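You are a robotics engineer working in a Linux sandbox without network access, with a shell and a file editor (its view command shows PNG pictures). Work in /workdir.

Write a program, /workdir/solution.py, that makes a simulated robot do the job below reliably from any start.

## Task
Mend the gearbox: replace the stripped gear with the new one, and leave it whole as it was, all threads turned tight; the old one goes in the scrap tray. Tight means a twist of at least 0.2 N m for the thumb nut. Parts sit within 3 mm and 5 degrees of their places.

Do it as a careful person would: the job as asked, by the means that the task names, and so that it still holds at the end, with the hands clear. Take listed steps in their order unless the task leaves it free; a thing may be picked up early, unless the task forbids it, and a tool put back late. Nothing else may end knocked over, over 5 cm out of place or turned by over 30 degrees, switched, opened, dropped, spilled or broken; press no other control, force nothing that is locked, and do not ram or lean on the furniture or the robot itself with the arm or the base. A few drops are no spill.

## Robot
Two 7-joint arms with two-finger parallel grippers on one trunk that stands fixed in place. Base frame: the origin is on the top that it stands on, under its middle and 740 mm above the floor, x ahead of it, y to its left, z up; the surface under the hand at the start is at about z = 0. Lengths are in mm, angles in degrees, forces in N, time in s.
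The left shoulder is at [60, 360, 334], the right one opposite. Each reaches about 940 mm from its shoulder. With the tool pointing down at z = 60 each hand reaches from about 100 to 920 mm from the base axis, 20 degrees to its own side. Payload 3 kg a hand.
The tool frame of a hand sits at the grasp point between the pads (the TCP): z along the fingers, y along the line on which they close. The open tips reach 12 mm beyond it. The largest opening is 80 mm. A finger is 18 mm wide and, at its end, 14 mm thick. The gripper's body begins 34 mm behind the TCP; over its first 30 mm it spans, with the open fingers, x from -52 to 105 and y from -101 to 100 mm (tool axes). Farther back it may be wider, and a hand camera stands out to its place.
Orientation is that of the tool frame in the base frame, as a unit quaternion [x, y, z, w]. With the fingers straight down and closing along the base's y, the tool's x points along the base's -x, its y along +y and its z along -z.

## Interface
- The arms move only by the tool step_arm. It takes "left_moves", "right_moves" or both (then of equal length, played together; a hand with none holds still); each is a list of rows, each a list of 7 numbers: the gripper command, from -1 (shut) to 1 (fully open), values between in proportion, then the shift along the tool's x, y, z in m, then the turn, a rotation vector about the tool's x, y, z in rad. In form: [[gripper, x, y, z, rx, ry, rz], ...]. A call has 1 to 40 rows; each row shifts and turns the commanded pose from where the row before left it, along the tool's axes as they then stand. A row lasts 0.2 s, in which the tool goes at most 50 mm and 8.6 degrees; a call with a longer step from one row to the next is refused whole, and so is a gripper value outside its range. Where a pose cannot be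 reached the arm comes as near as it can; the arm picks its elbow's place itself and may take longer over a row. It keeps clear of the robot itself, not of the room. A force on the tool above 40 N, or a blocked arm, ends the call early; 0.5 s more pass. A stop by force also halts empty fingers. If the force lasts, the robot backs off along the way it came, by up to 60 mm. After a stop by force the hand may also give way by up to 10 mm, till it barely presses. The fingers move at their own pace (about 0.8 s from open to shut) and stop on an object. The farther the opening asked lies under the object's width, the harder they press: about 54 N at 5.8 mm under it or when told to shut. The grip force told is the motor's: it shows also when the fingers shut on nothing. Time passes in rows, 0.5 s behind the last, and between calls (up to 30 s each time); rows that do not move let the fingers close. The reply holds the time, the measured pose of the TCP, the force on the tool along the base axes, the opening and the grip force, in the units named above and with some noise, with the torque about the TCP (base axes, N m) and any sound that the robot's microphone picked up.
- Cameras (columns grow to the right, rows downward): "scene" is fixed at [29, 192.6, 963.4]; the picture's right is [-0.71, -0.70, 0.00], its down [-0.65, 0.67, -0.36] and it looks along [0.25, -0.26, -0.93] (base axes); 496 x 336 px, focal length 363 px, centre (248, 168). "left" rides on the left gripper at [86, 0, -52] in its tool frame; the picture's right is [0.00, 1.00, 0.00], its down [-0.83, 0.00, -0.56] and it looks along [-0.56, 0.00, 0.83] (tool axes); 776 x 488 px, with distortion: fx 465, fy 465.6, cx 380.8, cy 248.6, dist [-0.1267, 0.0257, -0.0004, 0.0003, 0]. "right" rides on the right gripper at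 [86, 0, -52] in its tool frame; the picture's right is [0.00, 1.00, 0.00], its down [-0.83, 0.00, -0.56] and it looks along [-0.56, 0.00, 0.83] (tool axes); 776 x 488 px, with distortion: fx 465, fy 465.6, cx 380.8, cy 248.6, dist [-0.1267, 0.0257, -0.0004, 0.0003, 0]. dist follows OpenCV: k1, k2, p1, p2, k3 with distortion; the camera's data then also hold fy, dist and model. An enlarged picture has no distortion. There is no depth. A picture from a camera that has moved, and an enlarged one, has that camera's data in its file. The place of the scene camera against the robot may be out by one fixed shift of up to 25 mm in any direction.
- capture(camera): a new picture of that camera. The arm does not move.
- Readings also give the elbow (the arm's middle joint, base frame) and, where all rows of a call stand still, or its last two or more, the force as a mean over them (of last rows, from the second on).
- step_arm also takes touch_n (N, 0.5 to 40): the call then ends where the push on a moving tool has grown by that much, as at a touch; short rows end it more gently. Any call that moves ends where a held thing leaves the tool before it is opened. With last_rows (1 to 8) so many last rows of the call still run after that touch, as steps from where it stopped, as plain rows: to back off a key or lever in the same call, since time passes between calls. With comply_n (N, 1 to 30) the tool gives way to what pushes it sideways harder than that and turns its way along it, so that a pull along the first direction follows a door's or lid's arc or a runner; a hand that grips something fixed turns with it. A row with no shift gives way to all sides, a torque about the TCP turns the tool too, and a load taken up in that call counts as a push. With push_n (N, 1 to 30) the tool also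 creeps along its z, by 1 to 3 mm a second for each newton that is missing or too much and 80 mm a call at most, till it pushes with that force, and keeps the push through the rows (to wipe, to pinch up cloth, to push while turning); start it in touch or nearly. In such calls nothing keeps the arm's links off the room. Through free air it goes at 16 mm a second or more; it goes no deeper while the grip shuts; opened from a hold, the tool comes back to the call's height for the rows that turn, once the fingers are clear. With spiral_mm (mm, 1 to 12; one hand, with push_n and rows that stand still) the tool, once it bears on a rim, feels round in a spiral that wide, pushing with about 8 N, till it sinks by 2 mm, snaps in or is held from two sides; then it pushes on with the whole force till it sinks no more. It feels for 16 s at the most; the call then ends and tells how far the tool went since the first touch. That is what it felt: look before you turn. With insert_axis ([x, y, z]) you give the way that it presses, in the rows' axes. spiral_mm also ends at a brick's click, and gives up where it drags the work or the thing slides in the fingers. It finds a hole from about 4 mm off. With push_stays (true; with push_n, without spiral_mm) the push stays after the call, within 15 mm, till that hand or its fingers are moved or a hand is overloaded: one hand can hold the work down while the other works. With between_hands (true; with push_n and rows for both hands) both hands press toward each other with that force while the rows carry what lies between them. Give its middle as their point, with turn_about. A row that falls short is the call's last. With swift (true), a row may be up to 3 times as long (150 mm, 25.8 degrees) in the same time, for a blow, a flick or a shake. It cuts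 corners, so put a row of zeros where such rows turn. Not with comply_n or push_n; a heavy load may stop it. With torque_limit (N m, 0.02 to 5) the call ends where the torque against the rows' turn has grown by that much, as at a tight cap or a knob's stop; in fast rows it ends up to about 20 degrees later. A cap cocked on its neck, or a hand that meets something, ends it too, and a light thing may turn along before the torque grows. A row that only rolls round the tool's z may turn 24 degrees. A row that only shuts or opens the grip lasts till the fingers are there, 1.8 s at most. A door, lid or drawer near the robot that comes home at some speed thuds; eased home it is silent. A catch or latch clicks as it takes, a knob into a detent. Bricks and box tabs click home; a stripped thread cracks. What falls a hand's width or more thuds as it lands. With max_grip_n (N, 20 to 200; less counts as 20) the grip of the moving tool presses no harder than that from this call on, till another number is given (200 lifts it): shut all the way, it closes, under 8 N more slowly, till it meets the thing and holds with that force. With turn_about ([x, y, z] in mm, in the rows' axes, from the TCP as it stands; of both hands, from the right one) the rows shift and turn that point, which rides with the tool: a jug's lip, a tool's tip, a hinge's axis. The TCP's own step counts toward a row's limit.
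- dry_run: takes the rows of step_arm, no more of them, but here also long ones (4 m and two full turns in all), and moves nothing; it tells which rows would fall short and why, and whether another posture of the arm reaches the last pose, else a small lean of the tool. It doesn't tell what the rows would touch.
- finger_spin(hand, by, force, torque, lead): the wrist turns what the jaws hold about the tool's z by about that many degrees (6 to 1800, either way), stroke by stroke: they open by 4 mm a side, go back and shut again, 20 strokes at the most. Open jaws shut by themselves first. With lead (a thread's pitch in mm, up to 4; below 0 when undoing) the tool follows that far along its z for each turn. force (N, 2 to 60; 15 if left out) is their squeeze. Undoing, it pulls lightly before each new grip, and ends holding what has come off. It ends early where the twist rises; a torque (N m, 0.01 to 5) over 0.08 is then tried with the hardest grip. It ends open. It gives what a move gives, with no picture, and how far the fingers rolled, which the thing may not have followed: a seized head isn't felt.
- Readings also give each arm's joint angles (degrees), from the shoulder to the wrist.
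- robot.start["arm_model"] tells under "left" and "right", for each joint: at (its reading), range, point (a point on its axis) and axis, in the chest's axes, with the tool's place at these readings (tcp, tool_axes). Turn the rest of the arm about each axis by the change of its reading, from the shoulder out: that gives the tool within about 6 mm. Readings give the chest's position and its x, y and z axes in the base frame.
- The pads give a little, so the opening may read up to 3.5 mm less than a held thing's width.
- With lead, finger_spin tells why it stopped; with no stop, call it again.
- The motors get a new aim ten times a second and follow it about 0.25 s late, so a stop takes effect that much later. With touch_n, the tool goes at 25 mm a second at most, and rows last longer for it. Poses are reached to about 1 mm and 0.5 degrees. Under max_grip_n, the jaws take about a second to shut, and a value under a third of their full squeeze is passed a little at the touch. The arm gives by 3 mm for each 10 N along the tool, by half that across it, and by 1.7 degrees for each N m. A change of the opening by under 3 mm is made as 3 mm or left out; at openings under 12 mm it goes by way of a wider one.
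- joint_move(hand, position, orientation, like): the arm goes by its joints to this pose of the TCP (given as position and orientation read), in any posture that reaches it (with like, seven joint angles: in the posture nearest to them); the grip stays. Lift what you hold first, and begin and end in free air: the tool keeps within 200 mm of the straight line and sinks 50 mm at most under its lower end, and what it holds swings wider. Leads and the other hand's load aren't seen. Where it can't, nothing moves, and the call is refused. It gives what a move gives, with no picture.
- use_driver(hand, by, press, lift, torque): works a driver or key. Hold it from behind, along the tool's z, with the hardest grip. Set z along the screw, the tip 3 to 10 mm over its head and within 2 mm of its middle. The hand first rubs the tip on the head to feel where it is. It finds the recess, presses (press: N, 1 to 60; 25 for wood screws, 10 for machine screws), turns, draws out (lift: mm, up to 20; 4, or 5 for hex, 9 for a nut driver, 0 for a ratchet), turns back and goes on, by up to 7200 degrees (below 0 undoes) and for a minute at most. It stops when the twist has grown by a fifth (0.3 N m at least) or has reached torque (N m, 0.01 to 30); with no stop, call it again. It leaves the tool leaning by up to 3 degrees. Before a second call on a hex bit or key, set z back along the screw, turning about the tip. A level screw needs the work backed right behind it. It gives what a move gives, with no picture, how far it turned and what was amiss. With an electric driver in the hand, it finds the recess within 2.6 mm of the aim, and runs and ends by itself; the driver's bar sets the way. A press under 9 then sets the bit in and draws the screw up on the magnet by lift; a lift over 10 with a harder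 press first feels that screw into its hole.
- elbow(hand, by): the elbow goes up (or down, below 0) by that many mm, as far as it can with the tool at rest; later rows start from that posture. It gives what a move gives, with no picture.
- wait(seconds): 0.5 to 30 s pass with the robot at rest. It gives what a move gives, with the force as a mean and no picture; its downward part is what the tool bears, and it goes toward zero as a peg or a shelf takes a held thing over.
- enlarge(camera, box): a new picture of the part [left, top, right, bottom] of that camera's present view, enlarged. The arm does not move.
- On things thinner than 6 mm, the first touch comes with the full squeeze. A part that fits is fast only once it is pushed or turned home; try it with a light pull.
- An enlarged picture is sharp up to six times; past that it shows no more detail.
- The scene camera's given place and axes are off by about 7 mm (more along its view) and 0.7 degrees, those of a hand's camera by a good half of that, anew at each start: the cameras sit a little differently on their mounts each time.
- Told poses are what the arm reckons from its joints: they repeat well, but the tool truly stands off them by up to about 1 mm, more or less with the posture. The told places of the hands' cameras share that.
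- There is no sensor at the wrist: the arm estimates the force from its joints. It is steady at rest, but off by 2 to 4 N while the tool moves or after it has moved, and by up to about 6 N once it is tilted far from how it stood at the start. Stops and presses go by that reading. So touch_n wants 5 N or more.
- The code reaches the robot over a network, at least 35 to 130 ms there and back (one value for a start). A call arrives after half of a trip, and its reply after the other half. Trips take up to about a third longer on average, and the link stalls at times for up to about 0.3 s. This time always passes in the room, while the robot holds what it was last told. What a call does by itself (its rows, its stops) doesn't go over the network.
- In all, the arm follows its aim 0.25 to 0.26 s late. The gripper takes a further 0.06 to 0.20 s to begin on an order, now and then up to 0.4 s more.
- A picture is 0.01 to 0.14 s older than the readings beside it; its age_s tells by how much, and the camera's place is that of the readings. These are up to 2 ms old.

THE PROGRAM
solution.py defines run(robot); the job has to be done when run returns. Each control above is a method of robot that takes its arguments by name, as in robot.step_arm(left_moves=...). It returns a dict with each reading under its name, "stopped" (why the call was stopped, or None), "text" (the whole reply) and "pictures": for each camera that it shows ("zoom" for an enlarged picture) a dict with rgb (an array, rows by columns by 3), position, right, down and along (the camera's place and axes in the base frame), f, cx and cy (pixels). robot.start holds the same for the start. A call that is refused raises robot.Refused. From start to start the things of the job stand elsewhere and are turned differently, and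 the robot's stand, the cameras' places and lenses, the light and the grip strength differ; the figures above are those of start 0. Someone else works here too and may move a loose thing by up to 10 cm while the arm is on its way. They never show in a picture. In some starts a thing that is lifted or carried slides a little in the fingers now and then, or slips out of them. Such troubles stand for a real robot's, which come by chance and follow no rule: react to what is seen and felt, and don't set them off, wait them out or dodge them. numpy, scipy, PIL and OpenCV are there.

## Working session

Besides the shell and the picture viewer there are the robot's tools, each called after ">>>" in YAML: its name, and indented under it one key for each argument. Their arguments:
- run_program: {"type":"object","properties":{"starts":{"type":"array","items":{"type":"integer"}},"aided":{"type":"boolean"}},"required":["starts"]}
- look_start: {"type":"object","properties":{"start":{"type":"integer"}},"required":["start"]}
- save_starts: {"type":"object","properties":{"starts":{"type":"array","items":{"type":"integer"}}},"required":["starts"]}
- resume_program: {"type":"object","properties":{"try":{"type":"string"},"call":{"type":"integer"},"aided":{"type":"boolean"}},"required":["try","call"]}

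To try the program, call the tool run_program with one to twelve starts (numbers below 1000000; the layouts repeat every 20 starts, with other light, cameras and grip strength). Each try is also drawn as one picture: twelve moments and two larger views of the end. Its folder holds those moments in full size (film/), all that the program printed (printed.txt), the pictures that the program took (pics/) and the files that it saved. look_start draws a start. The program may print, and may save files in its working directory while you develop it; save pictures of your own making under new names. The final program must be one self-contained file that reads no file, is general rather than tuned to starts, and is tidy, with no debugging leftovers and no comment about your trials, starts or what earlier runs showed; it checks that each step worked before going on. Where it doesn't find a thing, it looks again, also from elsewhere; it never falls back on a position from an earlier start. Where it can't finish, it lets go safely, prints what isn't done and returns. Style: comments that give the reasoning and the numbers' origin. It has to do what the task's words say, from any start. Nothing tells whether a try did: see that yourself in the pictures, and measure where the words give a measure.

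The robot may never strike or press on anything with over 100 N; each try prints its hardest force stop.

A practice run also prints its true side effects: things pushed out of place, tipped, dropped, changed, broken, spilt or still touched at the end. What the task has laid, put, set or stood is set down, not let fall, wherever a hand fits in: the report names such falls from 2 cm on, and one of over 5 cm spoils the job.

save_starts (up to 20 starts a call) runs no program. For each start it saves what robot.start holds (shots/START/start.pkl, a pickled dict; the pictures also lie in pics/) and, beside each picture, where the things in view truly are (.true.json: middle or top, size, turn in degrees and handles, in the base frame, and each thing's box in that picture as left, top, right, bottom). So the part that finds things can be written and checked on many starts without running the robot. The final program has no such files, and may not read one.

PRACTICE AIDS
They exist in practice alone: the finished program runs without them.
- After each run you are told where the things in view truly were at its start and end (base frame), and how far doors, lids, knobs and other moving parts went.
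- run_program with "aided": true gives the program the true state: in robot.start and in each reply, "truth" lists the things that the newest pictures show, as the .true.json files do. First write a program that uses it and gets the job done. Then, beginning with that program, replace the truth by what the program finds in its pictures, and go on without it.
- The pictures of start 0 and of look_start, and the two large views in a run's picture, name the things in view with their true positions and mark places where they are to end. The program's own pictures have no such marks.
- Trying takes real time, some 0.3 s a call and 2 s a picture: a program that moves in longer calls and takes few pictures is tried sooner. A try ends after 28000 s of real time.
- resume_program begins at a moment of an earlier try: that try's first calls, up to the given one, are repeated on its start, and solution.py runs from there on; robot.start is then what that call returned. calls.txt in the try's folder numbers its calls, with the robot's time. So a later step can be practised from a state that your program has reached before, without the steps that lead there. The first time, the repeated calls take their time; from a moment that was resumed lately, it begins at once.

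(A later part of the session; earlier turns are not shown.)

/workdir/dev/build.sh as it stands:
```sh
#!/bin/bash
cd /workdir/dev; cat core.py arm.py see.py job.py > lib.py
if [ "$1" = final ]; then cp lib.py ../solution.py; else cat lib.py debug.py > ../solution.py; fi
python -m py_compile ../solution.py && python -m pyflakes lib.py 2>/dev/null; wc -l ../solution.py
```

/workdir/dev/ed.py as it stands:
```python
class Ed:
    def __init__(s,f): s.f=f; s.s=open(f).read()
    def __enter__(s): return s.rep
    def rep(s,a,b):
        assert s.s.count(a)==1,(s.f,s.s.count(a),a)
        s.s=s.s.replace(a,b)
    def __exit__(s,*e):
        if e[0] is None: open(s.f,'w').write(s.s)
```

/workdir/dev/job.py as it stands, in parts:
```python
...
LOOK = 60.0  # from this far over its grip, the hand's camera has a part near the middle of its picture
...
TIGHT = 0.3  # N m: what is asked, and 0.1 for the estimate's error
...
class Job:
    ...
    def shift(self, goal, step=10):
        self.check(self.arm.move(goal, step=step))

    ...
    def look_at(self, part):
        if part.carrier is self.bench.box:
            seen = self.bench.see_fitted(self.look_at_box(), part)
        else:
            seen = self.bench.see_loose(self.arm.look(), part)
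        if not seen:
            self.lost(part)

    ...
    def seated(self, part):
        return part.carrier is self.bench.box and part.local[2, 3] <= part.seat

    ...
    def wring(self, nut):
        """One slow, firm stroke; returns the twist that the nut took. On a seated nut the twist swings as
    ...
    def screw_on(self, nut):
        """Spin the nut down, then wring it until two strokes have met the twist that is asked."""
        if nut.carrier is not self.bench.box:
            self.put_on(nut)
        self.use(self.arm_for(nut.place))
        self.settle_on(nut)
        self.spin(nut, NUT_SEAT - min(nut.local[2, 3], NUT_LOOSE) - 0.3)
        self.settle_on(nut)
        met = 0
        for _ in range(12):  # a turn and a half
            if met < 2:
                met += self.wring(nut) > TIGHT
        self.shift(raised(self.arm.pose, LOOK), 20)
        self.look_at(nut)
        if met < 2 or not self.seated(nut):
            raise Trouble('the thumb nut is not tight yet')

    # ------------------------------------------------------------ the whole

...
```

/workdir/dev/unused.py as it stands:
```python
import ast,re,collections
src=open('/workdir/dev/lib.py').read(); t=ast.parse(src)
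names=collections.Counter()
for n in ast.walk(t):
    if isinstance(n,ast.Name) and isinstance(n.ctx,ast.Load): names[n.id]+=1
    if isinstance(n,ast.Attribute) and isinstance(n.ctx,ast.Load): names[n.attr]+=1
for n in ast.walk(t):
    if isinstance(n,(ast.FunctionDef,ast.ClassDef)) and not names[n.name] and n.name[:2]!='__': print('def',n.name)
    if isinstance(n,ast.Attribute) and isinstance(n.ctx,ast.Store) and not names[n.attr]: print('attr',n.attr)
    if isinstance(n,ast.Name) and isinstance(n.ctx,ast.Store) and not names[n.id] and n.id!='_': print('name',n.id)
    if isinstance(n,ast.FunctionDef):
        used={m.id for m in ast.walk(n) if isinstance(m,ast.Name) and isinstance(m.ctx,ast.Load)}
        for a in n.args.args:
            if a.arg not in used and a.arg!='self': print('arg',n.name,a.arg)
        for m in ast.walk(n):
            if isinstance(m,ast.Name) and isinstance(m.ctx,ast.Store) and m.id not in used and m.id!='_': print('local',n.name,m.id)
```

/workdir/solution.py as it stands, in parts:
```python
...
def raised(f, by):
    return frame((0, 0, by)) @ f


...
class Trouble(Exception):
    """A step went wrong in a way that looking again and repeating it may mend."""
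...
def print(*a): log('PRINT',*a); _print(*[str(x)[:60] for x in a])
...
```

```bash
cd /workdir/dev; grep -l Traceback ../runs/0[34]*/log.txt; cat > /tmp/e105.py <<'EOF'
from ed import Ed
with Ed('job.py') as rep:
    rep("""        met = 0
        for _ in range(12):  # a turn and a half
            if met < 2:
                met += self.wring(nut) > TIGHT
        self.shift(raised(self.arm.pose, LOOK), 20)
        self.look_at(nut)
        if met < 2 or not self.seated(nut):
            raise Trouble('the thumb nut is not tight yet')
""","""        twists = [self.wring(nut), self.wring(nut)]
        while sorted(twists)[-2] < TIGHT and len(twists) < 12:  # a turn and a half
            twists.append(self.wring(nut))
        twist = sorted(twists)[-2]
        self.shift(raised(self.arm.pose, LOOK), 20)
        self.look_at(nut)
        if twist < TIGHT or not self.seated(nut):
            raise Trouble('the thumb nut is not tight yet')
        print(f'A thumb nut is tight: it took {twist:.2f} N m or more twice.')
""")
EOF
PYTHONPATH=.:$PYTHONPATH python /tmp/e105.py; ./build.sh final; awk 'length>120{print FILENAME": "FNR}' ../solution.py; python unused.py; md5sum ../solution.py; cp ../solution.py /workdir/dev/final_v1.py; tail -12 ../solution.py
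```

```text
1648 ../solution.py
def run
6bf1ede1f21a232767ec81a127a75306  ../solution.py


def run(robot):
    job = Job(robot)
    for name, *step in job.steps():
        if not job.attempt(*step):
            print(f'Not done: {name}, and all that comes after it.')
            break
    else:
        print('The gearbox is mended, and the stripped gear lies in the scrap tray.')
    if not job.attempt(job.leave, tries=4):
        print('Not done: taking the hand away.')
```

>>> run_program:
  starts: [200,201,202,203,204,205,206,207,208,209]

```text
start 200: the program ran to its end; ended at 922 s after 417 calls; force stops 0; side effects: none; picture: runs/044_start200/film.png
truly, at the start (base frame, mm): gearbox base middle [291.0, 16.0, 39.0], turned -97.0 degrees; red gear middle [298.0, 79.0, 44.0], turned -97.0 degrees; new gear middle [248.0, -216.0, 24.0], turned 51.0 degrees; blue gear middle [289.0, -1.0, 49.0], turned -97.0 degrees; green gear middle [284.0, -45.0, 49.0], turned -97.0 degrees; clear cover middle [291.0, 16.0, 70.0], turned -97.0 degrees; thumb nut middle [303.0, 118.0, 72.0], turned -97.0 degrees; thumb nut middle [279.0, -85.0, 72.0], turned -97.0 degrees; stripped gear middle [297.0, 39.0, 44.0], turned -97.0 degrees; scrap top [287.0, 300.0, 4.0], turned -101.0 degrees; gearbox leaflet middle [543.0, 17.0, 133.0], turned -89.0 degrees; scrap tray middle [287.0, 300.0, 14.0], turned -101.0 degrees; gear board middle [285.0, -222.0, 12.0], turned -55.0 degrees
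truly, at the end (base frame, mm): gearbox base middle [292.0, 16.0, 39.0], turned -97.0 degrees; red gear middle [299.0, 79.0, 44.0], turned -97.0 degrees; new gear middle [295.0, 39.0, 44.0], turned 155.0 degrees; blue gear middle [290.0, 0.0, 49.0], turned -14.0 degrees; green gear middle [285.0, -45.0, 49.0], turned -96.0 degrees; clear cover middle [292.0, 16.0, 69.0], turned -97.0 degrees; thumb nut middle [304.0, 118.0, 72.0], turned -134.0 degrees; thumb nut middle [280.0, -85.0, 72.0], turned 109.0 degrees; stripped gear middle [290.0, 296.0, 19.0], turned -150.0 degrees; scrap top [287.0, 300.0, 4.0], turned -101.0 degrees
the fingers missed the cover
the cover has moved
A thumb nut is tight: it took 0.49 N m or more twice.
A thumb nut is tight: it took 0.34 N m or more twice.
The gearbox is mended, and the stripped gear lies in the scrap tray.

start 201: the program ran to its end; ended at 901 s after 384 calls; force stops 0; side effects: none; picture: runs/044_start201/film.png
truly, at the start (base frame, mm): gearbox base middle [285.0, 112.0, 39.0], turned -119.0 degrees; red gear middle [315.0, 167.0, 44.0], turned -119.0 degrees; blue gear middle [276.0, 97.0, 49.0], turned -119.0 degrees; green gear middle [255.0, 57.0, 49.0], turned -119.0 degrees; clear cover middle [285.0, 112.0, 70.0], turned -119.0 degrees; thumb nut middle [334.0, 201.0, 72.0], turned -119.0 degrees; thumb nut middle [235.0, 22.0, 72.0], turned -119.0 degrees; stripped gear middle [298.0, 130.0, 44.0], turned -119.0 degrees; scrap top [284.0, 372.0, 4.0], turned -90.0 degrees; gearbox leaflet middle [544.0, 120.0, 133.0], turned -91.0 degrees; gear board middle [318.0, -80.0, 12.0], turned -90.0 degrees; scrap tray middle [284.0, 372.0, 14.0], turned -90.0 degrees
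truly, at the end (base frame, mm): gearbox base middle [285.0, 112.0, 39.0], turned -118.0 degrees; red gear middle [314.0, 167.0, 44.0], turned -120.0 degrees; new gear middle [296.0, 132.0, 44.0], turned 134.0 degrees; blue gear middle [277.0, 97.0, 49.0], turned -102.0 degrees; green gear middle [255.0, 57.0, 49.0], turned -118.0 degrees; clear cover middle [284.0, 111.0, 69.0], turned -118.0 degrees; thumb nut middle [333.0, 202.0, 72.0], turned 166.0 degrees; thumb nut middle [236.0, 22.0, 72.0], turned 164.0 degrees; stripped gear middle [288.0, 369.0, 19.0], turned -134.0 degrees; scrap top [284.0, 372.0, 4.0], turned -90.0 degrees
A thumb nut is tight: it took 0.31 N m or more twice.
A thumb nut is tight: it took 0.38 N m or more twice.
The gearbox is mended, and the stripped gear lies in the scrap tray.

start 202: the program ran to its end; ended at 852 s after 386 calls; force stops 0; side effects: none; picture: runs/044_start202/film.png
truly, at the start (base frame, mm): gearbox base middle [316.0, 56.0, 39.0], turned -116.0 degrees; red gear middle [344.0, 113.0, 44.0], turned -116.0 degrees; new gear middle [224.0, -170.0, 23.0], turned -14.0 degrees; blue gear middle [308.0, 41.0, 49.0], turned -116.0 degrees; green gear middle [288.0, 1.0, 49.0], turned -116.0 degrees; clear cover middle [316.0, 56.0, 70.0], turned -116.0 degrees; thumb nut middle [361.0, 148.0, 72.0], turned -116.0 degrees; thumb nut middle [271.0, -35.0, 72.0], turned -116.0 degrees; stripped gear middle [329.0, 76.0, 44.0], turned -116.0 degrees; scrap top [273.0, 289.0, 4.0], turned -62.0 degrees; gearbox leaflet middle [526.0, 41.0, 133.0], turned -88.0 degrees; scrap tray middle [273.0, 289.0, 14.0], turned -62.0 degrees
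truly, at the end (base frame, mm): gearbox base middle [315.0, 57.0, 39.0], turned -118.0 degrees; red gear middle [344.0, 113.0, 44.0], turned -118.0 degrees; new gear middle [325.0, 77.0, 44.0], turned 98.0 degrees; blue gear middle [307.0, 42.0, 49.0], turned -20.0 degrees; green gear middle [286.0, 2.0, 49.0], turned -118.0 degrees; clear cover middle [315.0, 57.0, 69.0], turned -118.0 degrees; thumb nut middle [362.0, 147.0, 72.0], turned 34.0 degrees; thumb nut middle [267.0, -33.0, 72.0], turned -144.0 degrees; stripped gear middle [275.0, 287.0, 19.0], turned -150.0 degrees; scrap top [273.0, 289.0, 4.0], turned -62.0 degrees
A thumb nut is tight: it took 0.32 N m or more twice.
A thumb nut is tight: it took 0.35 N m or more twice.
The gearbox is mended, and the stripped gear lies in the scrap tray.

start 203: the program ran to its end; ended at 818 s after 370 calls; force stops 0; side effects: none; picture: runs/044_start203/film.png
truly, at the start (base frame, mm): gearbox base middle [316.0, 31.0, 39.0], turned -75.0 degrees; red gear middle [300.0, 92.0, 44.0], turned -75.0 degrees; new gear middle [278.0, -172.0, 24.0], turned -58.0 degrees; blue gear middle [321.0, 15.0, 49.0], turned -75.0 degrees; green gear middle [332.0, -28.0, 49.0], turned -75.0 degrees; clear cover middle [316.0, 31.0, 70.0], turned -75.0 degrees; thumb nut middle [290.0, 130.0, 72.0], turned -75.0 degrees; thumb nut middle [343.0, -67.0, 72.0], turned -75.0 degrees; stripped gear middle [313.0, 54.0, 44.0], turned -75.0 degrees; gearbox leaflet middle [519.0, -40.0, 133.0], turned -89.0 degrees
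truly, at the end (base frame, mm): gearbox base middle [314.0, 33.0, 39.0], turned -74.0 degrees; red gear middle [297.0, 94.0, 44.0], turned -68.0 degrees; new gear middle [308.0, 56.0, 44.0], turned -150.0 degrees; blue gear middle [319.0, 17.0, 49.0], turned -169.0 degrees; green gear middle [332.0, -26.0, 49.0], turned -79.0 degrees; clear cover middle [314.0, 34.0, 69.0], turned -74.0 degrees; thumb nut middle [286.0, 131.0, 72.0], turned -91.0 degrees; thumb nut middle [343.0, -65.0, 72.0], turned 127.0 degrees; stripped gear middle [297.0, 281.0, 19.0], turned 15.0 degrees; scrap top [297.0, 280.0, 4.0], turned -69.0 degrees
A thumb nut is tight: it took 0.37 N m or more twice.
A thumb nut is tight: it took 0.41 N m or more twice.
The gearbox is mended, and the stripped gear lies in the scrap tray.

start 204: the program ran to its end; ended at 847 s after 366 calls; force stops 0; side effects: none; picture: runs/044_start204/film.png
truly, at the start (base frame, mm): gearbox base middle [305.0, 7.0, 39.0], turned -72.0 degrees; red gear middle [285.0, 67.0, 44.0], turned -72.0 degrees; new gear middle [341.0, -213.0, 22.0], turned 167.0 degrees; blue gear middle [310.0, -9.0, 49.0], turned -72.0 degrees; green gear middle [324.0, -52.0, 49.0], turned -72.0 degrees; clear cover middle [305.0, 7.0, 70.0], turned -72.0 degrees; thumb nut middle [273.0, 104.0, 72.0], turned -72.0 degrees; thumb nut middle [337.0, -90.0, 72.0], turned -72.0 degrees; stripped gear middle [300.0, 29.0, 44.0], turned -72.0 degrees; gearbox leaflet middle [588.0, 23.0, 133.0], turned -82.0 degrees; gear board middle [353.0, -277.0, 12.0], turned -57.0 degrees
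truly, at the end (base frame, mm): gearbox base middle [306.0, 8.0, 39.0], turned -71.0 degrees; red gear middle [286.0, 67.0, 44.0], turned -79.0 degrees; new gear middle [298.0, 29.0, 44.0], turned -140.0 degrees; blue gear middle [311.0, -9.0, 49.0], turned -73.0 degrees; green gear middle [326.0, -51.0, 49.0], turned -69.0 degrees; clear cover middle [306.0, 8.0, 69.0], turned -71.0 degrees; thumb nut middle [273.0, 104.0, 72.0], turned -2.0 degrees; thumb nut middle [338.0, -89.0, 72.0], turned 132.0 degrees; stripped gear middle [343.0, 298.0, 19.0], turned 15.0 degrees; scrap top [343.0, 295.0, 4.0], turned -74.0 degrees; marble run leaflet middle [624.0, -560.0, 893.0], turned -90.0 degrees
the new gear has moved
A thumb nut is tight: it took 0.51 N m or more twice.
A thumb nut is tight: it took 0.52 N m or more twice.
The gearbox is mended, and the stripped gear lies in the scrap tray.

start 205: the program ran to its end; ended at 1039 s after 463 calls; force stops 0; side effects: none; picture: runs/044_start205/film.png
truly, at the start (base frame, mm): gearbox base middle [300.0, -16.0, 39.0], turned -90.0 degrees; red gear middle [300.0, 47.0, 44.0], turned -90.0 degrees; new gear middle [304.0, -328.0, 24.0], turned -122.0 degrees; blue gear middle [300.0, -33.0, 49.0], turned -90.0 degrees; green gear middle [299.0, -78.0, 49.0], turned -90.0 degrees; clear cover middle [300.0, -16.0, 70.0], turned -90.0 degrees; thumb nut middle [300.0, 86.0, 72.0], turned -90.0 degrees; thumb nut middle [299.0, -118.0, 72.0], turned -90.0 degrees; stripped gear middle [303.0, 6.0, 44.0], turned -90.0 degrees; scrap top [303.0, 206.0, 4.0], turned -72.0 degrees; gear board middle [353.0, -316.0, 12.0], turned -126.0 degrees; gearbox leaflet middle [590.0, -7.0,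 133.0], turned -84.0 degrees; scrap tray middle [303.0, 206.0, 14.0], turned -72.0 degrees
truly, at the end (base frame, mm): gearbox base middle [299.0, -15.0, 39.0], turned -90.0 degrees; red gear middle [299.0, 48.0, 44.0], turned -90.0 degrees; new gear middle [299.0, 8.0, 44.0], turned -53.0 degrees; blue gear middle [299.0, -32.0, 49.0], turned -91.0 degrees; green gear middle [299.0, -77.0, 49.0], turned -90.0 degrees; clear cover middle [299.0, -16.0, 69.0], turned -90.0 degrees; thumb nut middle [300.0, 87.0, 72.0], turned -23.0 degrees; thumb nut middle [299.0, -117.0, 72.0], turned -130.0 degrees; stripped gear middle [305.0, 203.0, 19.0], turned -135.0 degrees; scrap top [303.0, 206.0, 4.0], turned -72.0 degrees
the thumb nut slipped out of the fingers
the thumb nut slipped out of the fingers
the thumb nut was not in its place
A thumb nut is tight: it took 0.40 N m or more twice.
A thumb nut is tight: it took 0.36 N m or more twice.
The gearbox is mended, and the stripped gear lies in the scrap tray.

start 206: the program ran to its end; ended at 1191 s after 594 calls; force stops 0; side effects: none; picture: runs/044_start206/film.png
truly, at the start (base frame, mm): gearbox base middle [193.0, -118.0, 39.0], turned -60.0 degrees; red gear middle [161.0, -64.0, 44.0], turned -60.0 degrees; new gear middle [348.0, -356.0, 24.0], turned 68.0 degrees; blue gear middle [201.0, -133.0, 49.0], turned -60.0 degrees; green gear middle [224.0, -172.0, 49.0], turned -60.0 degrees; clear cover middle [193.0, -118.0, 70.0], turned -60.0 degrees; thumb nut middle [142.0, -30.0, 72.0], turned -60.0 degrees; thumb nut middle [244.0, -206.0, 72.0], turned -60.0 degrees; stripped gear middle [184.0, -97.0, 44.0], turned -60.0 degrees; scrap top [292.0, 165.0, 4.0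], turned -115.0 degrees; gearbox leaflet middle [579.0, -122.0, 133.0], turned -91.0 degrees; gear board middle [333.0, -328.0, 12.0], turned -82.0 degrees; scrap tray middle [292.0, 165.0, 14.0], turned -115.0 degrees
truly, at the end (base frame, mm): gearbox base middle [189.0, -114.0, 39.0], turned -60.0 degrees; red gear middle [158.0, -60.0, 44.0], turned -60.0 degrees; new gear middle [178.0, -94.0, 44.0], turned 84.0 degrees; blue gear middle [198.0, -129.0, 49.0], turned -109.0 degrees; green gear middle [220.0, -168.0, 49.0], turned -60.0 degrees; clear cover middle [189.0, -115.0, 69.0], turned -60.0 degrees; thumb nut middle [139.0, -26.0, 72.0], turned -35.0 degrees; thumb nut middle [240.0, -203.0, 72.0], turned -169.0 degrees; stripped gear middle [292.0, 163.0, 19.0], turned 156.0 degrees; scrap top [292.0, 165.0, 4.0], turned -115.0 degrees
the fingers missed the stripped gear
the stripped gear has moved
A thumb nut is tight: it took 0.42 N m or more twice.
A thumb nut is tight: it took 0.46 N m or more twice.
The gearbox is mended, and the stripped gear lies in the scrap tray.

start 207: the program ran to its end; ended at 854 s after 425 calls; force stops 0; side effects: none; picture: runs/044_start207/film.png
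truly, at the start (base frame, mm): gearbox base middle [361.0, -71.0, 39.0], turned -89.0 degrees; red gear middle [360.0, -8.0, 44.0], turned -89.0 degrees; new gear middle [294.0, -332.0, 21.0], turned 121.0 degrees; blue gear middle [361.0, -88.0, 49.0], turned -89.0 degrees; green gear middle [362.0, -133.0, 49.0], turned -89.0 degrees; clear cover middle [361.0, -71.0, 70.0], turned -89.0 degrees; thumb nut middle [359.0, 31.0, 72.0], turned -89.0 degrees; thumb nut middle [363.0, -173.0, 72.0], turned -89.0 degrees; stripped gear middle [364.0, -48.0, 44.0], turned -89.0 degrees; scrap top [296.0, 192.0, 4.0], turned -113.0 degrees; gearbox leaflet middle [575.0, -79.0, 133.0], turned -92.0 degrees; gear board middle [352.0, -271.0, 12.0], turned -89.0 degrees; scrap tray middle [296.0, 192.0, 14.0], turned -113.0 degrees
truly, at the end (base frame, mm): gearbox base middle [361.0, -71.0, 39.0], turned -89.0 degrees; red gear middle [360.0, -9.0, 44.0], turned -89.0 degrees; new gear middle [361.0, -48.0, 44.0], turned 55.0 degrees; blue gear middle [361.0, -88.0, 49.0], turned -73.0 degrees; green gear middle [362.0, -133.0, 49.0], turned -89.0 degrees; clear cover middle [361.0, -71.0, 69.0], turned -89.0 degrees; thumb nut middle [359.0, 31.0, 72.0], turned -110.0 degrees; thumb nut middle [363.0, -173.0, 72.0], turned 115.0 degrees; stripped gear middle [294.0, 195.0, 19.0], turned 14.0 degrees; scrap top [296.0, 192.0, 4.0], turned -113.0 degrees
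A thumb nut is tight: it took 0.30 N m or more twice.
A thumb nut is tight: it took 0.45 N m or more twice.
The gearbox is mended, and the stripped gear lies in the scrap tray.

start 208: the program ran to its end; ended at 860 s after 387 calls; force stops 0; side effects: none; picture: runs/044_start208/film.png
truly, at the start (base frame, mm): gearbox base middle [263.0, -24.0, 39.0], turned -141.0 degrees; red gear middle [312.0, 16.0, 44.0], turned -141.0 degrees; new gear middle [404.0, -227.0, 24.0], turned -128.0 degrees; blue gear middle [250.0, -34.0, 49.0], turned -141.0 degrees; green gear middle [215.0, -63.0, 49.0], turned -141.0 degrees; clear cover middle [263.0, -24.0, 70.0], turned -141.0 degrees; thumb nut middle [343.0, 41.0, 72.0], turned -141.0 degrees; thumb nut middle [184.0, -88.0, 72.0], turned -141.0 degrees; stripped gear middle [283.0, -11.0, 44.0], turned -141.0 degrees; scrap top [346.0, 279.0, 4.0], turned -122.0 degrees; gearbox leaflet middle [607.0, -15.0, 133.0], turned -87.0 degrees; gear board middle [398.0, -222.0, 12.0], turned -128.0 degrees; scrap tray middle [346.0, 279.0, 14.0], turned -122.0 degrees
truly, at the end (base frame, mm): gearbox base middle [263.0, -21.0, 39.0], turned -142.0 degrees; red gear middle [312.0, 17.0, 44.0], turned -142.0 degrees; new gear middle [281.0, -7.0, 44.0], turned -106.0 degrees; blue gear middle [249.0, -32.0, 49.0], turned -126.0 degrees; green gear middle [214.0, -60.0, 49.0], turned -142.0 degrees; clear cover middle [263.0, -21.0, 69.0], turned -142.0 degrees; thumb nut middle [343.0, 41.0, 72.0], turned 147.0 degrees; thumb nut middle [182.0, -84.0, 72.0], turned 179.0 degrees; stripped gear middle [346.0, 279.0, 19.0], turned -149.0 degrees; scrap top [346.0, 279.0, 4.0], turned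 -122.0 degrees
A thumb nut is tight: it took 0.43 N m or more twice.
A thumb nut is tight: it took 0.33 N m or more twice.
The gearbox is mended, and the stripped gear lies in the scrap tray.

start 209: the program ran to its end; ended at 882 s after 381 calls; force stops 0; side effects: none; picture: runs/044_start209/film.png
truly, at the start (base frame, mm): gearbox base middle [322.0, -80.0, 39.0], turned -68.0 degrees; red gear middle [299.0, -22.0, 44.0], turned -68.0 degrees; new gear middle [408.0, -317.0, 23.0], turned 14.0 degrees; blue gear middle [328.0, -96.0, 49.0], turned -68.0 degrees; green gear middle [345.0, -138.0, 49.0], turned -68.0 degrees; clear cover middle [322.0, -80.0, 70.0], turned -68.0 degrees; thumb nut middle [284.0, 15.0, 72.0], turned -68.0 degrees; thumb nut middle [360.0, -175.0, 72.0], turned -68.0 degrees; stripped gear middle [316.0, -58.0, 44.0], turned -68.0 degrees; scrap top [311.0, 172.0, 4.0], turned 35.0 degrees; gearbox leaflet middle [602.0, 4.0, 133.0], turned -97.0 degrees; gear board middle [343.0, -319.0, 12.0], turned -71.0 degrees
truly, at the end (base frame, mm): gearbox base middle [323.0, -79.0, 39.0], turned -68.0 degrees; red gear middle [300.0, -21.0, 44.0], turned -67.0 degrees; new gear middle [315.0, -57.0, 44.0], turned -32.0 degrees; blue gear middle [330.0, -94.0, 49.0], turned -100.0 degrees; green gear middle [347.0, -136.0, 49.0], turned -68.0 degrees; clear cover middle [323.0, -79.0, 69.0], turned -68.0 degrees; thumb nut middle [285.0, 16.0, 72.0], turned 146.0 degrees; thumb nut middle [362.0, -173.0, 72.0], turned 144.0 degrees; stripped gear middle [311.0, 177.0, 19.0], turned 15.0 degrees; scrap top [311.0, 172.0, 4.0], turned 35.0 degrees
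A thumb nut is tight: it took 0.50 N m or more twice.
A thumb nut is tight: it took 0.37 N m or more twice.
The gearbox is mended, and the stripped gear lies in the scrap tray.
```

```bash
cd /workdir/dev; ls ../runs/044_start200 ../runs/044_start200/film | head -30 | tr '\n' ' '; cat > ends.py <<'EOF'
import sys,glob,cv2,numpy as np
ims=[]
for d in sorted(glob.glob(f'/workdir/runs/{sys.argv[1]}_*')):
    f=sorted(glob.glob(d+'/pics/*.png'))[-1]; im=cv2.resize(cv2.imread(f),(388,244),interpolation=cv2.INTER_AREA)
    cv2.putText(im,d[-3:],(4,18),0,.6,(0,255,255),2); ims.append(im)
while len(ims)%4: ims.append(ims[0]*0)
cv2.imwrite('v.png',np.vstack([np.hstack(ims[i:i+4]) for i in range(0,len(ims),4)]))
EOF
python ends.py 044
```

```text
../runs/044_start200: calls.txt film film.png pics printed.txt solution.py  ../runs/044_start200/film: 00_0s.png 01_32s.png 02_97s.png 03_127s.png 04_166s.png 05_213s.png 06_303s.png 07_377s.png 08_472s.png 09_589s.png 10_811s.png 11_922s.png 
```

View /workdir/dev/v.png

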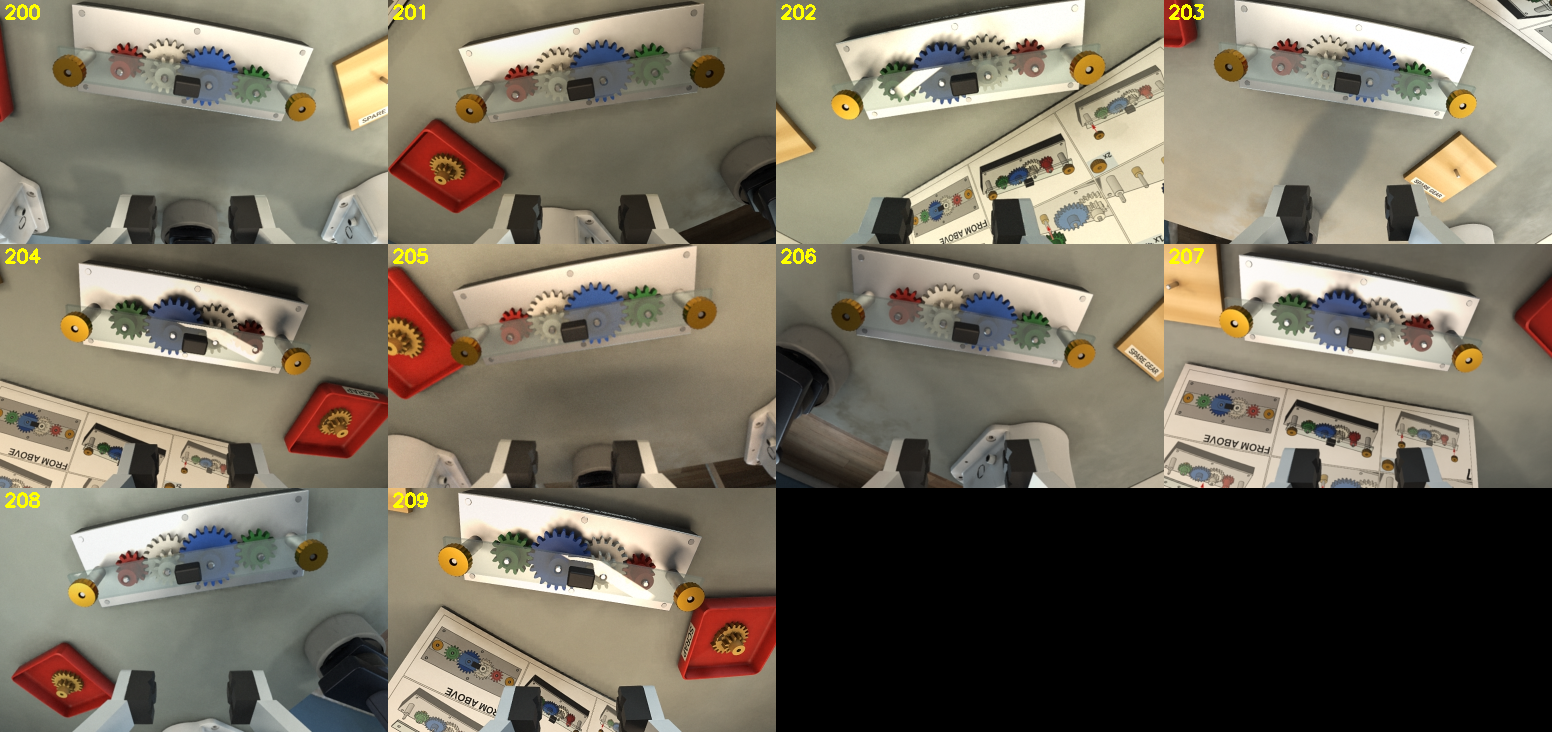

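>>> run_program:
  starts: [210,211,212,213,214,215,216,217,218,219]

```text
start 210: the program ran to its end; ended at 869 s after 376 calls; force stops 0; side effects: none; picture: runs/045_start210/film.png
truly, at the start (base frame, mm): gearbox base middle [303.0, 50.0, 39.0], turned -96.0 degrees; red gear middle [310.0, 112.0, 44.0], turned -96.0 degrees; new gear middle [263.0, -149.0, 24.0], turned -116.0 degrees; blue gear middle [301.0, 33.0, 49.0], turned -96.0 degrees; green gear middle [296.0, -12.0, 49.0], turned -96.0 degrees; clear cover middle [303.0, 50.0, 70.0], turned -96.0 degrees; thumb nut middle [314.0, 151.0, 72.0], turned -96.0 degrees; thumb nut middle [292.0, -52.0, 72.0], turned -96.0 degrees; stripped gear middle [308.0, 72.0, 44.0], turned -96.0 degrees; scrap top [283.0, 355.0, 4.0], turned -98.0 degrees; gearbox leaflet middle [579.0, 44.0, 133.0], turned -88.0 degrees; scrap tray middle [283.0, 355.0, 14.0], turned -98.0 degrees; gear board middle [286.0, -182.0, 12.0], turned -116.0 degrees
truly, at the end (base frame, mm): gearbox base middle [303.0, 50.0, 39.0], turned -95.0 degrees; red gear middle [308.0, 112.0, 44.0], turned -95.0 degrees; new gear middle [305.0, 72.0, 44.0], turned -23.0 degrees; blue gear middle [302.0, 33.0, 49.0], turned -111.0 degrees; green gear middle [298.0, -12.0, 49.0], turned -95.0 degrees; clear cover middle [303.0, 50.0, 69.0], turned -95.0 degrees; thumb nut middle [311.0, 151.0, 72.0], turned -123.0 degrees; thumb nut middle [294.0, -52.0, 72.0], turned 116.0 degrees
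the blue gear has moved
A thumb nut is tight: it took 0.46 N m or more twice.
A thumb nut is tight: it took 0.39 N m or more twice.
The gearbox is mended, and the stripped gear lies in the scrap tray.

start 211: the program ran to its end; ended at 866 s after 406 calls; force stops 0; side effects: none; picture: runs/045_start211/film.png
truly, at the start (base frame, mm): gearbox base middle [244.0, 33.0, 39.0], turned -107.0 degrees; red gear middle [262.0, 94.0, 44.0], turned -107.0 degrees; new gear middle [370.0, -212.0, 22.0], turned -47.0 degrees; blue gear middle [239.0, 17.0, 49.0], turned -107.0 degrees; green gear middle [226.0, -26.0, 49.0], turned -107.0 degrees; clear cover middle [244.0, 33.0, 70.0], turned -107.0 degrees; thumb nut middle [273.0, 131.0, 72.0], turned -107.0 degrees; thumb nut middle [214.0, -64.0, 72.0], turned -107.0 degrees; stripped gear middle [253.0, 54.0, 44.0], turned -107.0 degrees; scrap top [291.0, 296.0, 4.0], turned -101.0 degrees; gearbox leaflet middle [585.0, 11.0, 133.0], turned -84.0 degrees; gear board middle [331.0, -270.0, 12.0], turned -94.0 degrees; scrap tray middle [291.0, 296.0, 14.0], turned -101.0 degrees
truly, at the end (base frame, mm): gearbox base middle [243.0, 34.0, 39.0], turned -107.0 degrees; red gear middle [261.0, 94.0, 44.0], turned -107.0 degrees; new gear middle [250.0, 56.0, 44.0], turned 109.0 degrees; blue gear middle [239.0, 18.0, 49.0], turned -74.0 degrees; green gear middle [226.0, -25.0, 49.0], turned -106.0 degrees; clear cover middle [243.0, 34.0, 69.0], turned -107.0 degrees; thumb nut middle [273.0, 132.0, 72.0], turned -156.0 degrees; thumb nut middle [214.0, -64.0, 72.0], turned 96.0 degrees; stripped gear middle [294.0, 295.0, 19.0], turned -156.0 degrees; scrap top [291.0, 296.0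, 4.0], turned -101.0 degrees
A thumb nut is tight: it took 0.40 N m or more twice.
A thumb nut is tight: it took 0.32 N m or more twice.
The gearbox is mended, and the stripped gear lies in the scrap tray.

start 212: the program ran to its end; ended at 1172 s after 550 calls; force stops 0; side effects: none; picture: runs/045_start212/film.png
truly, at the start (base frame, mm): gearbox base middle [259.0, -2.0, 39.0], turned -168.0 degrees; red gear middle [320.0, 12.0, 44.0], turned -168.0 degrees; blue gear middle [242.0, -5.0, 49.0], turned -168.0 degrees; green gear middle [198.0, -15.0, 49.0], turned -168.0 degrees; clear cover middle [259.0, -2.0, 70.0], turned -168.0 degrees; thumb nut middle [358.0, 20.0, 72.0], turned -168.0 degrees; thumb nut middle [159.0, -23.0, 72.0], turned -168.0 degrees; stripped gear middle [282.0, 0.0, 44.0], turned -168.0 degrees; scrap top [298.0, 244.0, 4.0], turned -152.0 degrees; gearbox leaflet middle [603.0, 71.0, 133.0], turned -95.0 degrees; gear board middle [394.0, -185.0, 12.0], turned -127.0 degrees; scrap tray middle [298.0, 244.0, 14.0], turned -152.0 degrees
truly, at the end (base frame, mm): gearbox base middle [256.0, 2.0, 39.0], turned -169.0 degrees; red gear middle [318.0, 13.0, 44.0], turned -169.0 degrees; new gear middle [279.0, 6.0, 44.0], turned 11.0 degrees; blue gear middle [240.0, -1.0, 49.0], turned -169.0 degrees; green gear middle [195.0, -10.0, 49.0], turned -170.0 degrees; clear cover middle [256.0, 2.0, 69.0], turned -169.0 degrees; thumb nut middle [356.0, 21.0, 72.0], turned -128.0 degrees; thumb nut middle [156.0, -17.0, 72.0], turned -112.0 degrees; stripped gear middle [299.0, 241.0, 19.0], turned -150.0 degrees; scrap top [298.0, 244.0, 4.0], turned -152.0 degrees
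the thumb nut slipped out of the fingers
A thumb nut is tight: it took 0.30 N m or more twice.
A thumb nut is tight: it took 0.39 N m or more twice.
The gearbox is mended, and the stripped gear lies in the scrap tray.

start 213: the program ran to its end; ended at 795 s after 356 calls; force stops 0; side effects: none; picture: runs/045_start213/film.png
truly, at the start (base frame, mm): gearbox base middle [410.0, 38.0, 39.0], turned -99.0 degrees; red gear middle [420.0, 101.0, 44.0], turned -99.0 degrees; new gear middle [306.0, -244.0, 24.0], turned 21.0 degrees; blue gear middle [407.0, 22.0, 49.0], turned -99.0 degrees; green gear middle [400.0, -23.0, 49.0], turned -99.0 degrees; clear cover middle [410.0, 38.0, 70.0], turned -99.0 degrees; thumb nut middle [426.0, 139.0, 72.0], turned -99.0 degrees; thumb nut middle [394.0, -62.0, 72.0], turned -99.0 degrees; stripped gear middle [416.0, 61.0, 44.0], turned -99.0 degrees; scrap top [291.0, 283.0, 4.0], turned -114.0 degrees; gearbox leaflet middle [610.0, -35.0, 133.0], turned -85.0 degrees; gear board middle [349.0, -222.0, 12.0], turned -109.0 degrees; scrap tray middle [291.0, 283.0, 14.0], turned -114.0 degrees
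truly, at the end (base frame, mm): gearbox base middle [410.0, 38.0, 39.0], turned -98.0 degrees; red gear middle [419.0, 101.0, 44.0], turned -98.0 degrees; new gear middle [413.0, 61.0, 44.0], turned 118.0 degrees; blue gear middle [407.0, 22.0, 49.0], turned -98.0 degrees; green gear middle [401.0, -23.0, 49.0], turned -99.0 degrees; clear cover middle [410.0, 38.0, 69.0], turned -98.0 degrees; thumb nut middle [425.0, 139.0, 72.0], turned -150.0 degrees; thumb nut middle [395.0, -62.0, 72.0], turned -100.0 degrees; stripped gear middle [294.0, 279.0, 19.0], turned -149.0 degrees; scrap top [291.0, 283.0, 4.0], turned -114.0 degrees
A thumb nut is tight: it took 0.47 N m or more twice.
A thumb nut is tight: it took 0.34 N m or more twice.
The gearbox is mended, and the stripped gear lies in the scrap tray.

start 214: the program ran to its end; ended at 836 s after 379 calls; force stops 0; side effects: none; picture: runs/045_start214/film.png
truly, at the start (base frame, mm): gearbox base middle [275.0, -20.0, 39.0], turned -116.0 degrees; red gear middle [302.0, 37.0, 44.0], turned -116.0 degrees; new gear middle [347.0, -262.0, 24.0], turned 40.0 degrees; blue gear middle [267.0, -35.0, 49.0], turned -116.0 degrees; green gear middle [247.0, -75.0, 49.0], turned -116.0 degrees; clear cover middle [275.0, -20.0, 70.0], turned -116.0 degrees; thumb nut middle [320.0, 72.0, 72.0], turned -116.0 degrees; thumb nut middle [229.0, -111.0, 72.0], turned -116.0 degrees; stripped gear middle [287.0, 0.0, 44.0], turned -116.0 degrees; scrap top [349.0, 205.0, 4.0], turned 19.0 degrees; gear board middle [389.0, -258.0, 12.0], turned -83.0 degrees; gearbox leaflet middle [601.0, -30.0, 133.0], turned -95.0 degrees; scrap tray middle [349.0, 205.0, 14.0], turned 19.0 degrees
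truly, at the end (base frame, mm): gearbox base middle [273.0, -18.0, 39.0], turned -117.0 degrees; red gear middle [302.0, 38.0, 44.0], turned -117.0 degrees; new gear middle [283.0, 2.0, 44.0], turned -9.0 degrees; blue gear middle [265.0, -33.0, 49.0], turned -85.0 degrees; green gear middle [244.0, -73.0, 49.0], turned -117.0 degrees; clear cover middle [272.0, -19.0, 69.0], turned -118.0 degrees; thumb nut middle [320.0, 72.0, 72.0], turned -138.0 degrees; thumb nut middle [226.0, -109.0, 72.0], turned -140.0 degrees; stripped gear middle [349.0, 204.0, 19.0], turned -149.0 degrees; scrap top [349.0, 205.0, 4.0], turned 19.0 degrees
A thumb nut is tight: it took 0.46 N m or more twice.
A thumb nut is tight: it took 0.38 N m or more twice.
The gearbox is mended, and the stripped gear lies in the scrap tray.

start 215: the program ran to its end; ended at 819 s after 357 calls; force stops 0; side effects: none; picture: runs/045_start215/film.png
truly, at the start (base frame, mm): gearbox base middle [284.0, -121.0, 39.0], turned -47.0 degrees; red gear middle [241.0, -75.0, 44.0], turned -47.0 degrees; new gear middle [359.0, -319.0, 24.0], turned 137.0 degrees; blue gear middle [296.0, -134.0, 49.0], turned -47.0 degrees; green gear middle [327.0, -167.0, 49.0], turned -47.0 degrees; clear cover middle [284.0, -121.0, 70.0], turned -47.0 degrees; thumb nut middle [215.0, -47.0, 72.0], turned -47.0 degrees; thumb nut middle [354.0, -196.0, 72.0], turned -47.0 degrees; stripped gear middle [271.0, -103.0, 44.0], turned -47.0 degrees; scrap top [369.0, 141.0, 4.0], turned 130.0 degrees; gear board middle [403.0, -337.0, 12.0], turned -114.0 degrees; gearbox leaflet middle [609.0, -39.0, 133.0], turned -86.0 degrees; scrap tray middle [369.0, 141.0, 14.0], turned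 130.0 degrees
truly, at the end (base frame, mm): gearbox base middle [283.0, -119.0, 39.0], turned -46.0 degrees; red gear middle [240.0, -73.0, 44.0], turned -46.0 degrees; new gear middle [268.0, -102.0, 44.0], turned 134.0 degrees; blue gear middle [295.0, -131.0, 49.0], turned -95.0 degrees; green gear middle [326.0, -163.0, 49.0], turned -46.0 degrees; clear cover middle [283.0, -119.0, 69.0], turned -46.0 degrees; thumb nut middle [213.0, -45.0, 72.0], turned -159.0 degrees; thumb nut middle [354.0, -192.0, 72.0], turned -159.0 degrees; stripped gear middle [368.0, 146.0, 19.0], turned -1.0 degrees; scrap top [369.0, 141.0, 4.0], turned 130.0 degrees
A thumb nut is tight: it took 0.43 N m or more twice.
A thumb nut is tight: it took 0.44 N m or more twice.
The gearbox is mended, and the stripped gear lies in the scrap tray.

start 216: the program ran to its end; ended at 863 s after 367 calls; force stops 0; side effects: none; picture: runs/045_start216/film.png
truly, at the start (base frame, mm): gearbox base middle [227.0, 69.0, 39.0], turned -39.0 degrees; red gear middle [178.0, 108.0, 44.0], turned -39.0 degrees; new gear middle [328.0, -216.0, 22.0], turned 34.0 degrees; blue gear middle [240.0, 58.0, 49.0], turned -39.0 degrees; green gear middle [275.0, 30.0, 49.0], turned -39.0 degrees; clear cover middle [227.0, 69.0, 70.0], turned -39.0 degrees; thumb nut middle [147.0, 133.0, 72.0], turned -39.0 degrees; thumb nut middle [306.0, 5.0, 72.0], turned -39.0 degrees; stripped gear middle [211.0, 85.0, 44.0], turned -39.0 degrees; scrap top [322.0, 333.0, 4.0], turned -82.0 degrees; gearbox leaflet middle [537.0, 27.0, 133.0], turned -84.0 degrees; scrap tray middle [322.0, 333.0, 14.0], turned -82.0 degrees
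truly, at the end (base frame, mm): gearbox base middle [227.0, 68.0, 39.0], turned -40.0 degrees; red gear middle [178.0, 109.0, 44.0], turned -39.0 degrees; new gear middle [209.0, 83.0, 44.0], turned 32.0 degrees; blue gear middle [240.0, 58.0, 49.0], turned -40.0 degrees; green gear middle [274.0, 29.0, 49.0], turned -40.0 degrees; clear cover middle [226.0, 69.0, 69.0], turned -40.0 degrees; thumb nut middle [148.0, 134.0, 72.0], turned 146.0 degrees; thumb nut middle [305.0, 3.0, 72.0], turned 172.0 degrees; stripped gear middle [321.0, 337.0, 19.0], turned 15.0 degrees; scrap top [322.0, 333.0, 4.0], turned -82.0 degrees
A thumb nut is tight: it took 0.54 N m or more twice.
A thumb nut is tight: it took 0.33 N m or more twice.
The gearbox is mended, and the stripped gear lies in the scrap tray.

start 217: the program ran to its end; ended at 682 s after 234 calls; force stops 0; side effects: none; picture: runs/045_start217/film.png
truly, at the start (base frame, mm): gearbox base middle [388.0, -55.0, 39.0], turned -89.0 degrees; red gear middle [387.0, 8.0, 44.0], turned -89.0 degrees; new gear middle [276.0, -301.0, 22.0], turned -124.0 degrees; blue gear middle [388.0, -72.0, 49.0], turned -89.0 degrees; green gear middle [389.0, -117.0, 49.0], turned -89.0 degrees; clear cover middle [388.0, -55.0, 70.0], turned -89.0 degrees; thumb nut middle [387.0, 47.0, 72.0], turned -89.0 degrees; thumb nut middle [389.0, -157.0, 72.0], turned -89.0 degrees; stripped gear middle [391.0, -31.0, 44.0], turned -89.0 degrees; scrap top [296.0, 242.0, 4.0], turned -80.0 degrees; gearbox leaflet middle [583.0, -43.0, 133.0], turned -88.0 degrees; gear board middle [324.0, -244.0, 12.0], turned -95.0 degrees; scrap tray middle [296.0, 242.0, 14.0], turned -80.0 degrees
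truly, at the end (base frame, mm): gearbox base middle [388.0, -54.0, 39.0], turned -89.0 degrees; red gear middle [387.0, 9.0, 44.0], turned -89.0 degrees; new gear middle [185.0, -323.0, 15.0], turned -142.0 degrees; blue gear middle [181.0, -85.0, 10.0], turned -69.0 degrees; green gear middle [389.0, -116.0, 49.0], turned -89.0 degrees; clear cover middle [238.0, -29.0, 10.0], turned -60.0 degrees; thumb nut middle [252.0, 86.0, 7.0], turned -119.0 degrees; thumb nut middle [238.0, -155.0, 7.0], turned -145.0 degrees; stripped gear middle [295.0, 243.0, 19.0], turned 15.0 degrees; scrap top [296.0, 242.0, 4.0], turned -80.0 degrees
the new gear has moved
the left hand cannot get there
the left hand cannot get there
the left hand cannot get there
the right hand cannot get there
the right hand cannot get there
the right hand cannot get there
the left hand cannot get there
the right hand cannot get there
the right hand cannot get there
the right hand cannot get there
the left hand cannot get there
Not done: putting on the new gear, and all that comes after it.

start 218: the program ran to its end; ended at 955 s after 415 calls; force stops 0; side effects: none; picture: runs/045_start218/film.png
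truly, at the start (base frame, mm): gearbox base middle [303.0, 18.0, 39.0], turned -122.0 degrees; red gear middle [337.0, 71.0, 44.0], turned -122.0 degrees; new gear middle [252.0, -213.0, 24.0], turned 24.0 degrees; blue gear middle [294.0, 4.0, 49.0], turned -122.0 degrees; green gear middle [270.0, -34.0, 49.0], turned -122.0 degrees; clear cover middle [303.0, 18.0, 70.0], turned -122.0 degrees; thumb nut middle [249.0, -68.0, 72.0], turned -122.0 degrees; stripped gear middle [318.0, 36.0, 44.0], turned -122.0 degrees; scrap top [274.0, 298.0, 4.0], turned -160.0 degrees; gearbox leaflet middle [525.0, 70.0, 133.0], turned -90.0 degrees; scrap tray middle [274.0, 298.0, 14.0], turned -160.0 degrees; gear board middle [258.0, -177.0, 12.0], turned -85.0 degrees
truly, at the end (base frame, mm): gearbox base middle [304.0, 19.0, 39.0], turned -123.0 degrees; red gear middle [339.0, 71.0, 44.0], turned -127.0 degrees; new gear middle [317.0, 38.0, 44.0], turned 60.0 degrees; blue gear middle [295.0, 5.0, 49.0], turned -143.0 degrees; green gear middle [270.0, -33.0, 49.0], turned -120.0 degrees; clear cover middle [305.0, 19.0, 69.0], turned -124.0 degrees; thumb nut middle [360.0, 104.0, 72.0], turned -161.0 degrees; thumb nut middle [248.0, -66.0, 72.0], turned -148.0 degrees; stripped gear middle [276.0, 294.0, 19.0], turned -134.0 degrees; scrap top [274.0, 298.0, 4.0], turned -160.0 degrees
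the thumb nut was not in its place
A thumb nut is tight: it took 0.45 N m or more twice.
A thumb nut is tight: it took 0.47 N m or more twice.
The gearbox is mended, and the stripped gear lies in the scrap tray.

start 219: the program ran to its end; ended at 828 s after 368 calls; force stops 0; side effects: none; picture: runs/045_start219/film.png
truly, at the start (base frame, mm): gearbox base middle [332.0, -37.0, 39.0], turned -86.0 degrees; red gear middle [327.0, 26.0, 44.0], turned -86.0 degrees; new gear middle [295.0, -285.0, 24.0], turned 36.0 degrees; blue gear middle [333.0, -54.0, 49.0], turned -86.0 degrees; green gear middle [337.0, -99.0, 49.0], turned -86.0 degrees; clear cover middle [332.0, -37.0, 70.0], turned -86.0 degrees; thumb nut middle [324.0, 65.0, 72.0], turned -86.0 degrees; thumb nut middle [340.0, -139.0, 72.0], turned -86.0 degrees; stripped gear middle [333.0, -14.0, 44.0], turned -86.0 degrees; scrap top [242.0, 238.0, 4.0], turned -112.0 degrees; gearbox leaflet middle [534.0, -80.0, 133.0], turned -97.0 degrees; gear board middle [240.0, -307.0, 12.0], turned -91.0 degrees; scrap tray middle [242.0, 238.0, 14.0], turned -112.0 degrees
truly, at the end (base frame, mm): gearbox base middle [332.0, -36.0, 39.0], turned -84.0 degrees; red gear middle [326.0, 27.0, 44.0], turned -78.0 degrees; new gear middle [330.0, -13.0, 44.0], turned -17.0 degrees; blue gear middle [334.0, -53.0, 49.0], turned -100.0 degrees; green gear middle [338.0, -97.0, 49.0], turned -86.0 degrees; clear cover middle [332.0, -35.0, 69.0], turned -84.0 degrees; thumb nut middle [322.0, 66.0, 72.0], turned -90.0 degrees; thumb nut middle [342.0, -137.0, 72.0], turned 122.0 degrees; stripped gear middle [242.0, 236.0, 19.0], turned -135.0 degrees; scrap top [242.0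, 238.0, 4.0], turned -112.0 degrees
A thumb nut is tight: it took 0.34 N m or more twice.
A thumb nut is tight: it took 0.40 N m or more twice.
The gearbox is mended, and the stripped gear lies in the scrap tray.
```

```bash
cd /workdir/dev; sed -n 185,200p ../runs/045_start217/calls.txt | cut -c1-260; python ends.py 045
```

```text
185 518.8 s step_arm
186 520.0 s step_arm
187 521.0 s step_arm
188 522.5 s step_arm
189 523.5 s step_arm
190 528.7 s step_arm
191 531.6 s joint_move
192 534.0 s step_arm
193 534.1 s capture
194 551.3 s step_arm
195 552.1 s joint_move
196 554.1 s joint_move
197 556.1 s step_arm
198 558.1 s step_arm
199 560.1 s joint_move
200 566.7 s step_arm
```

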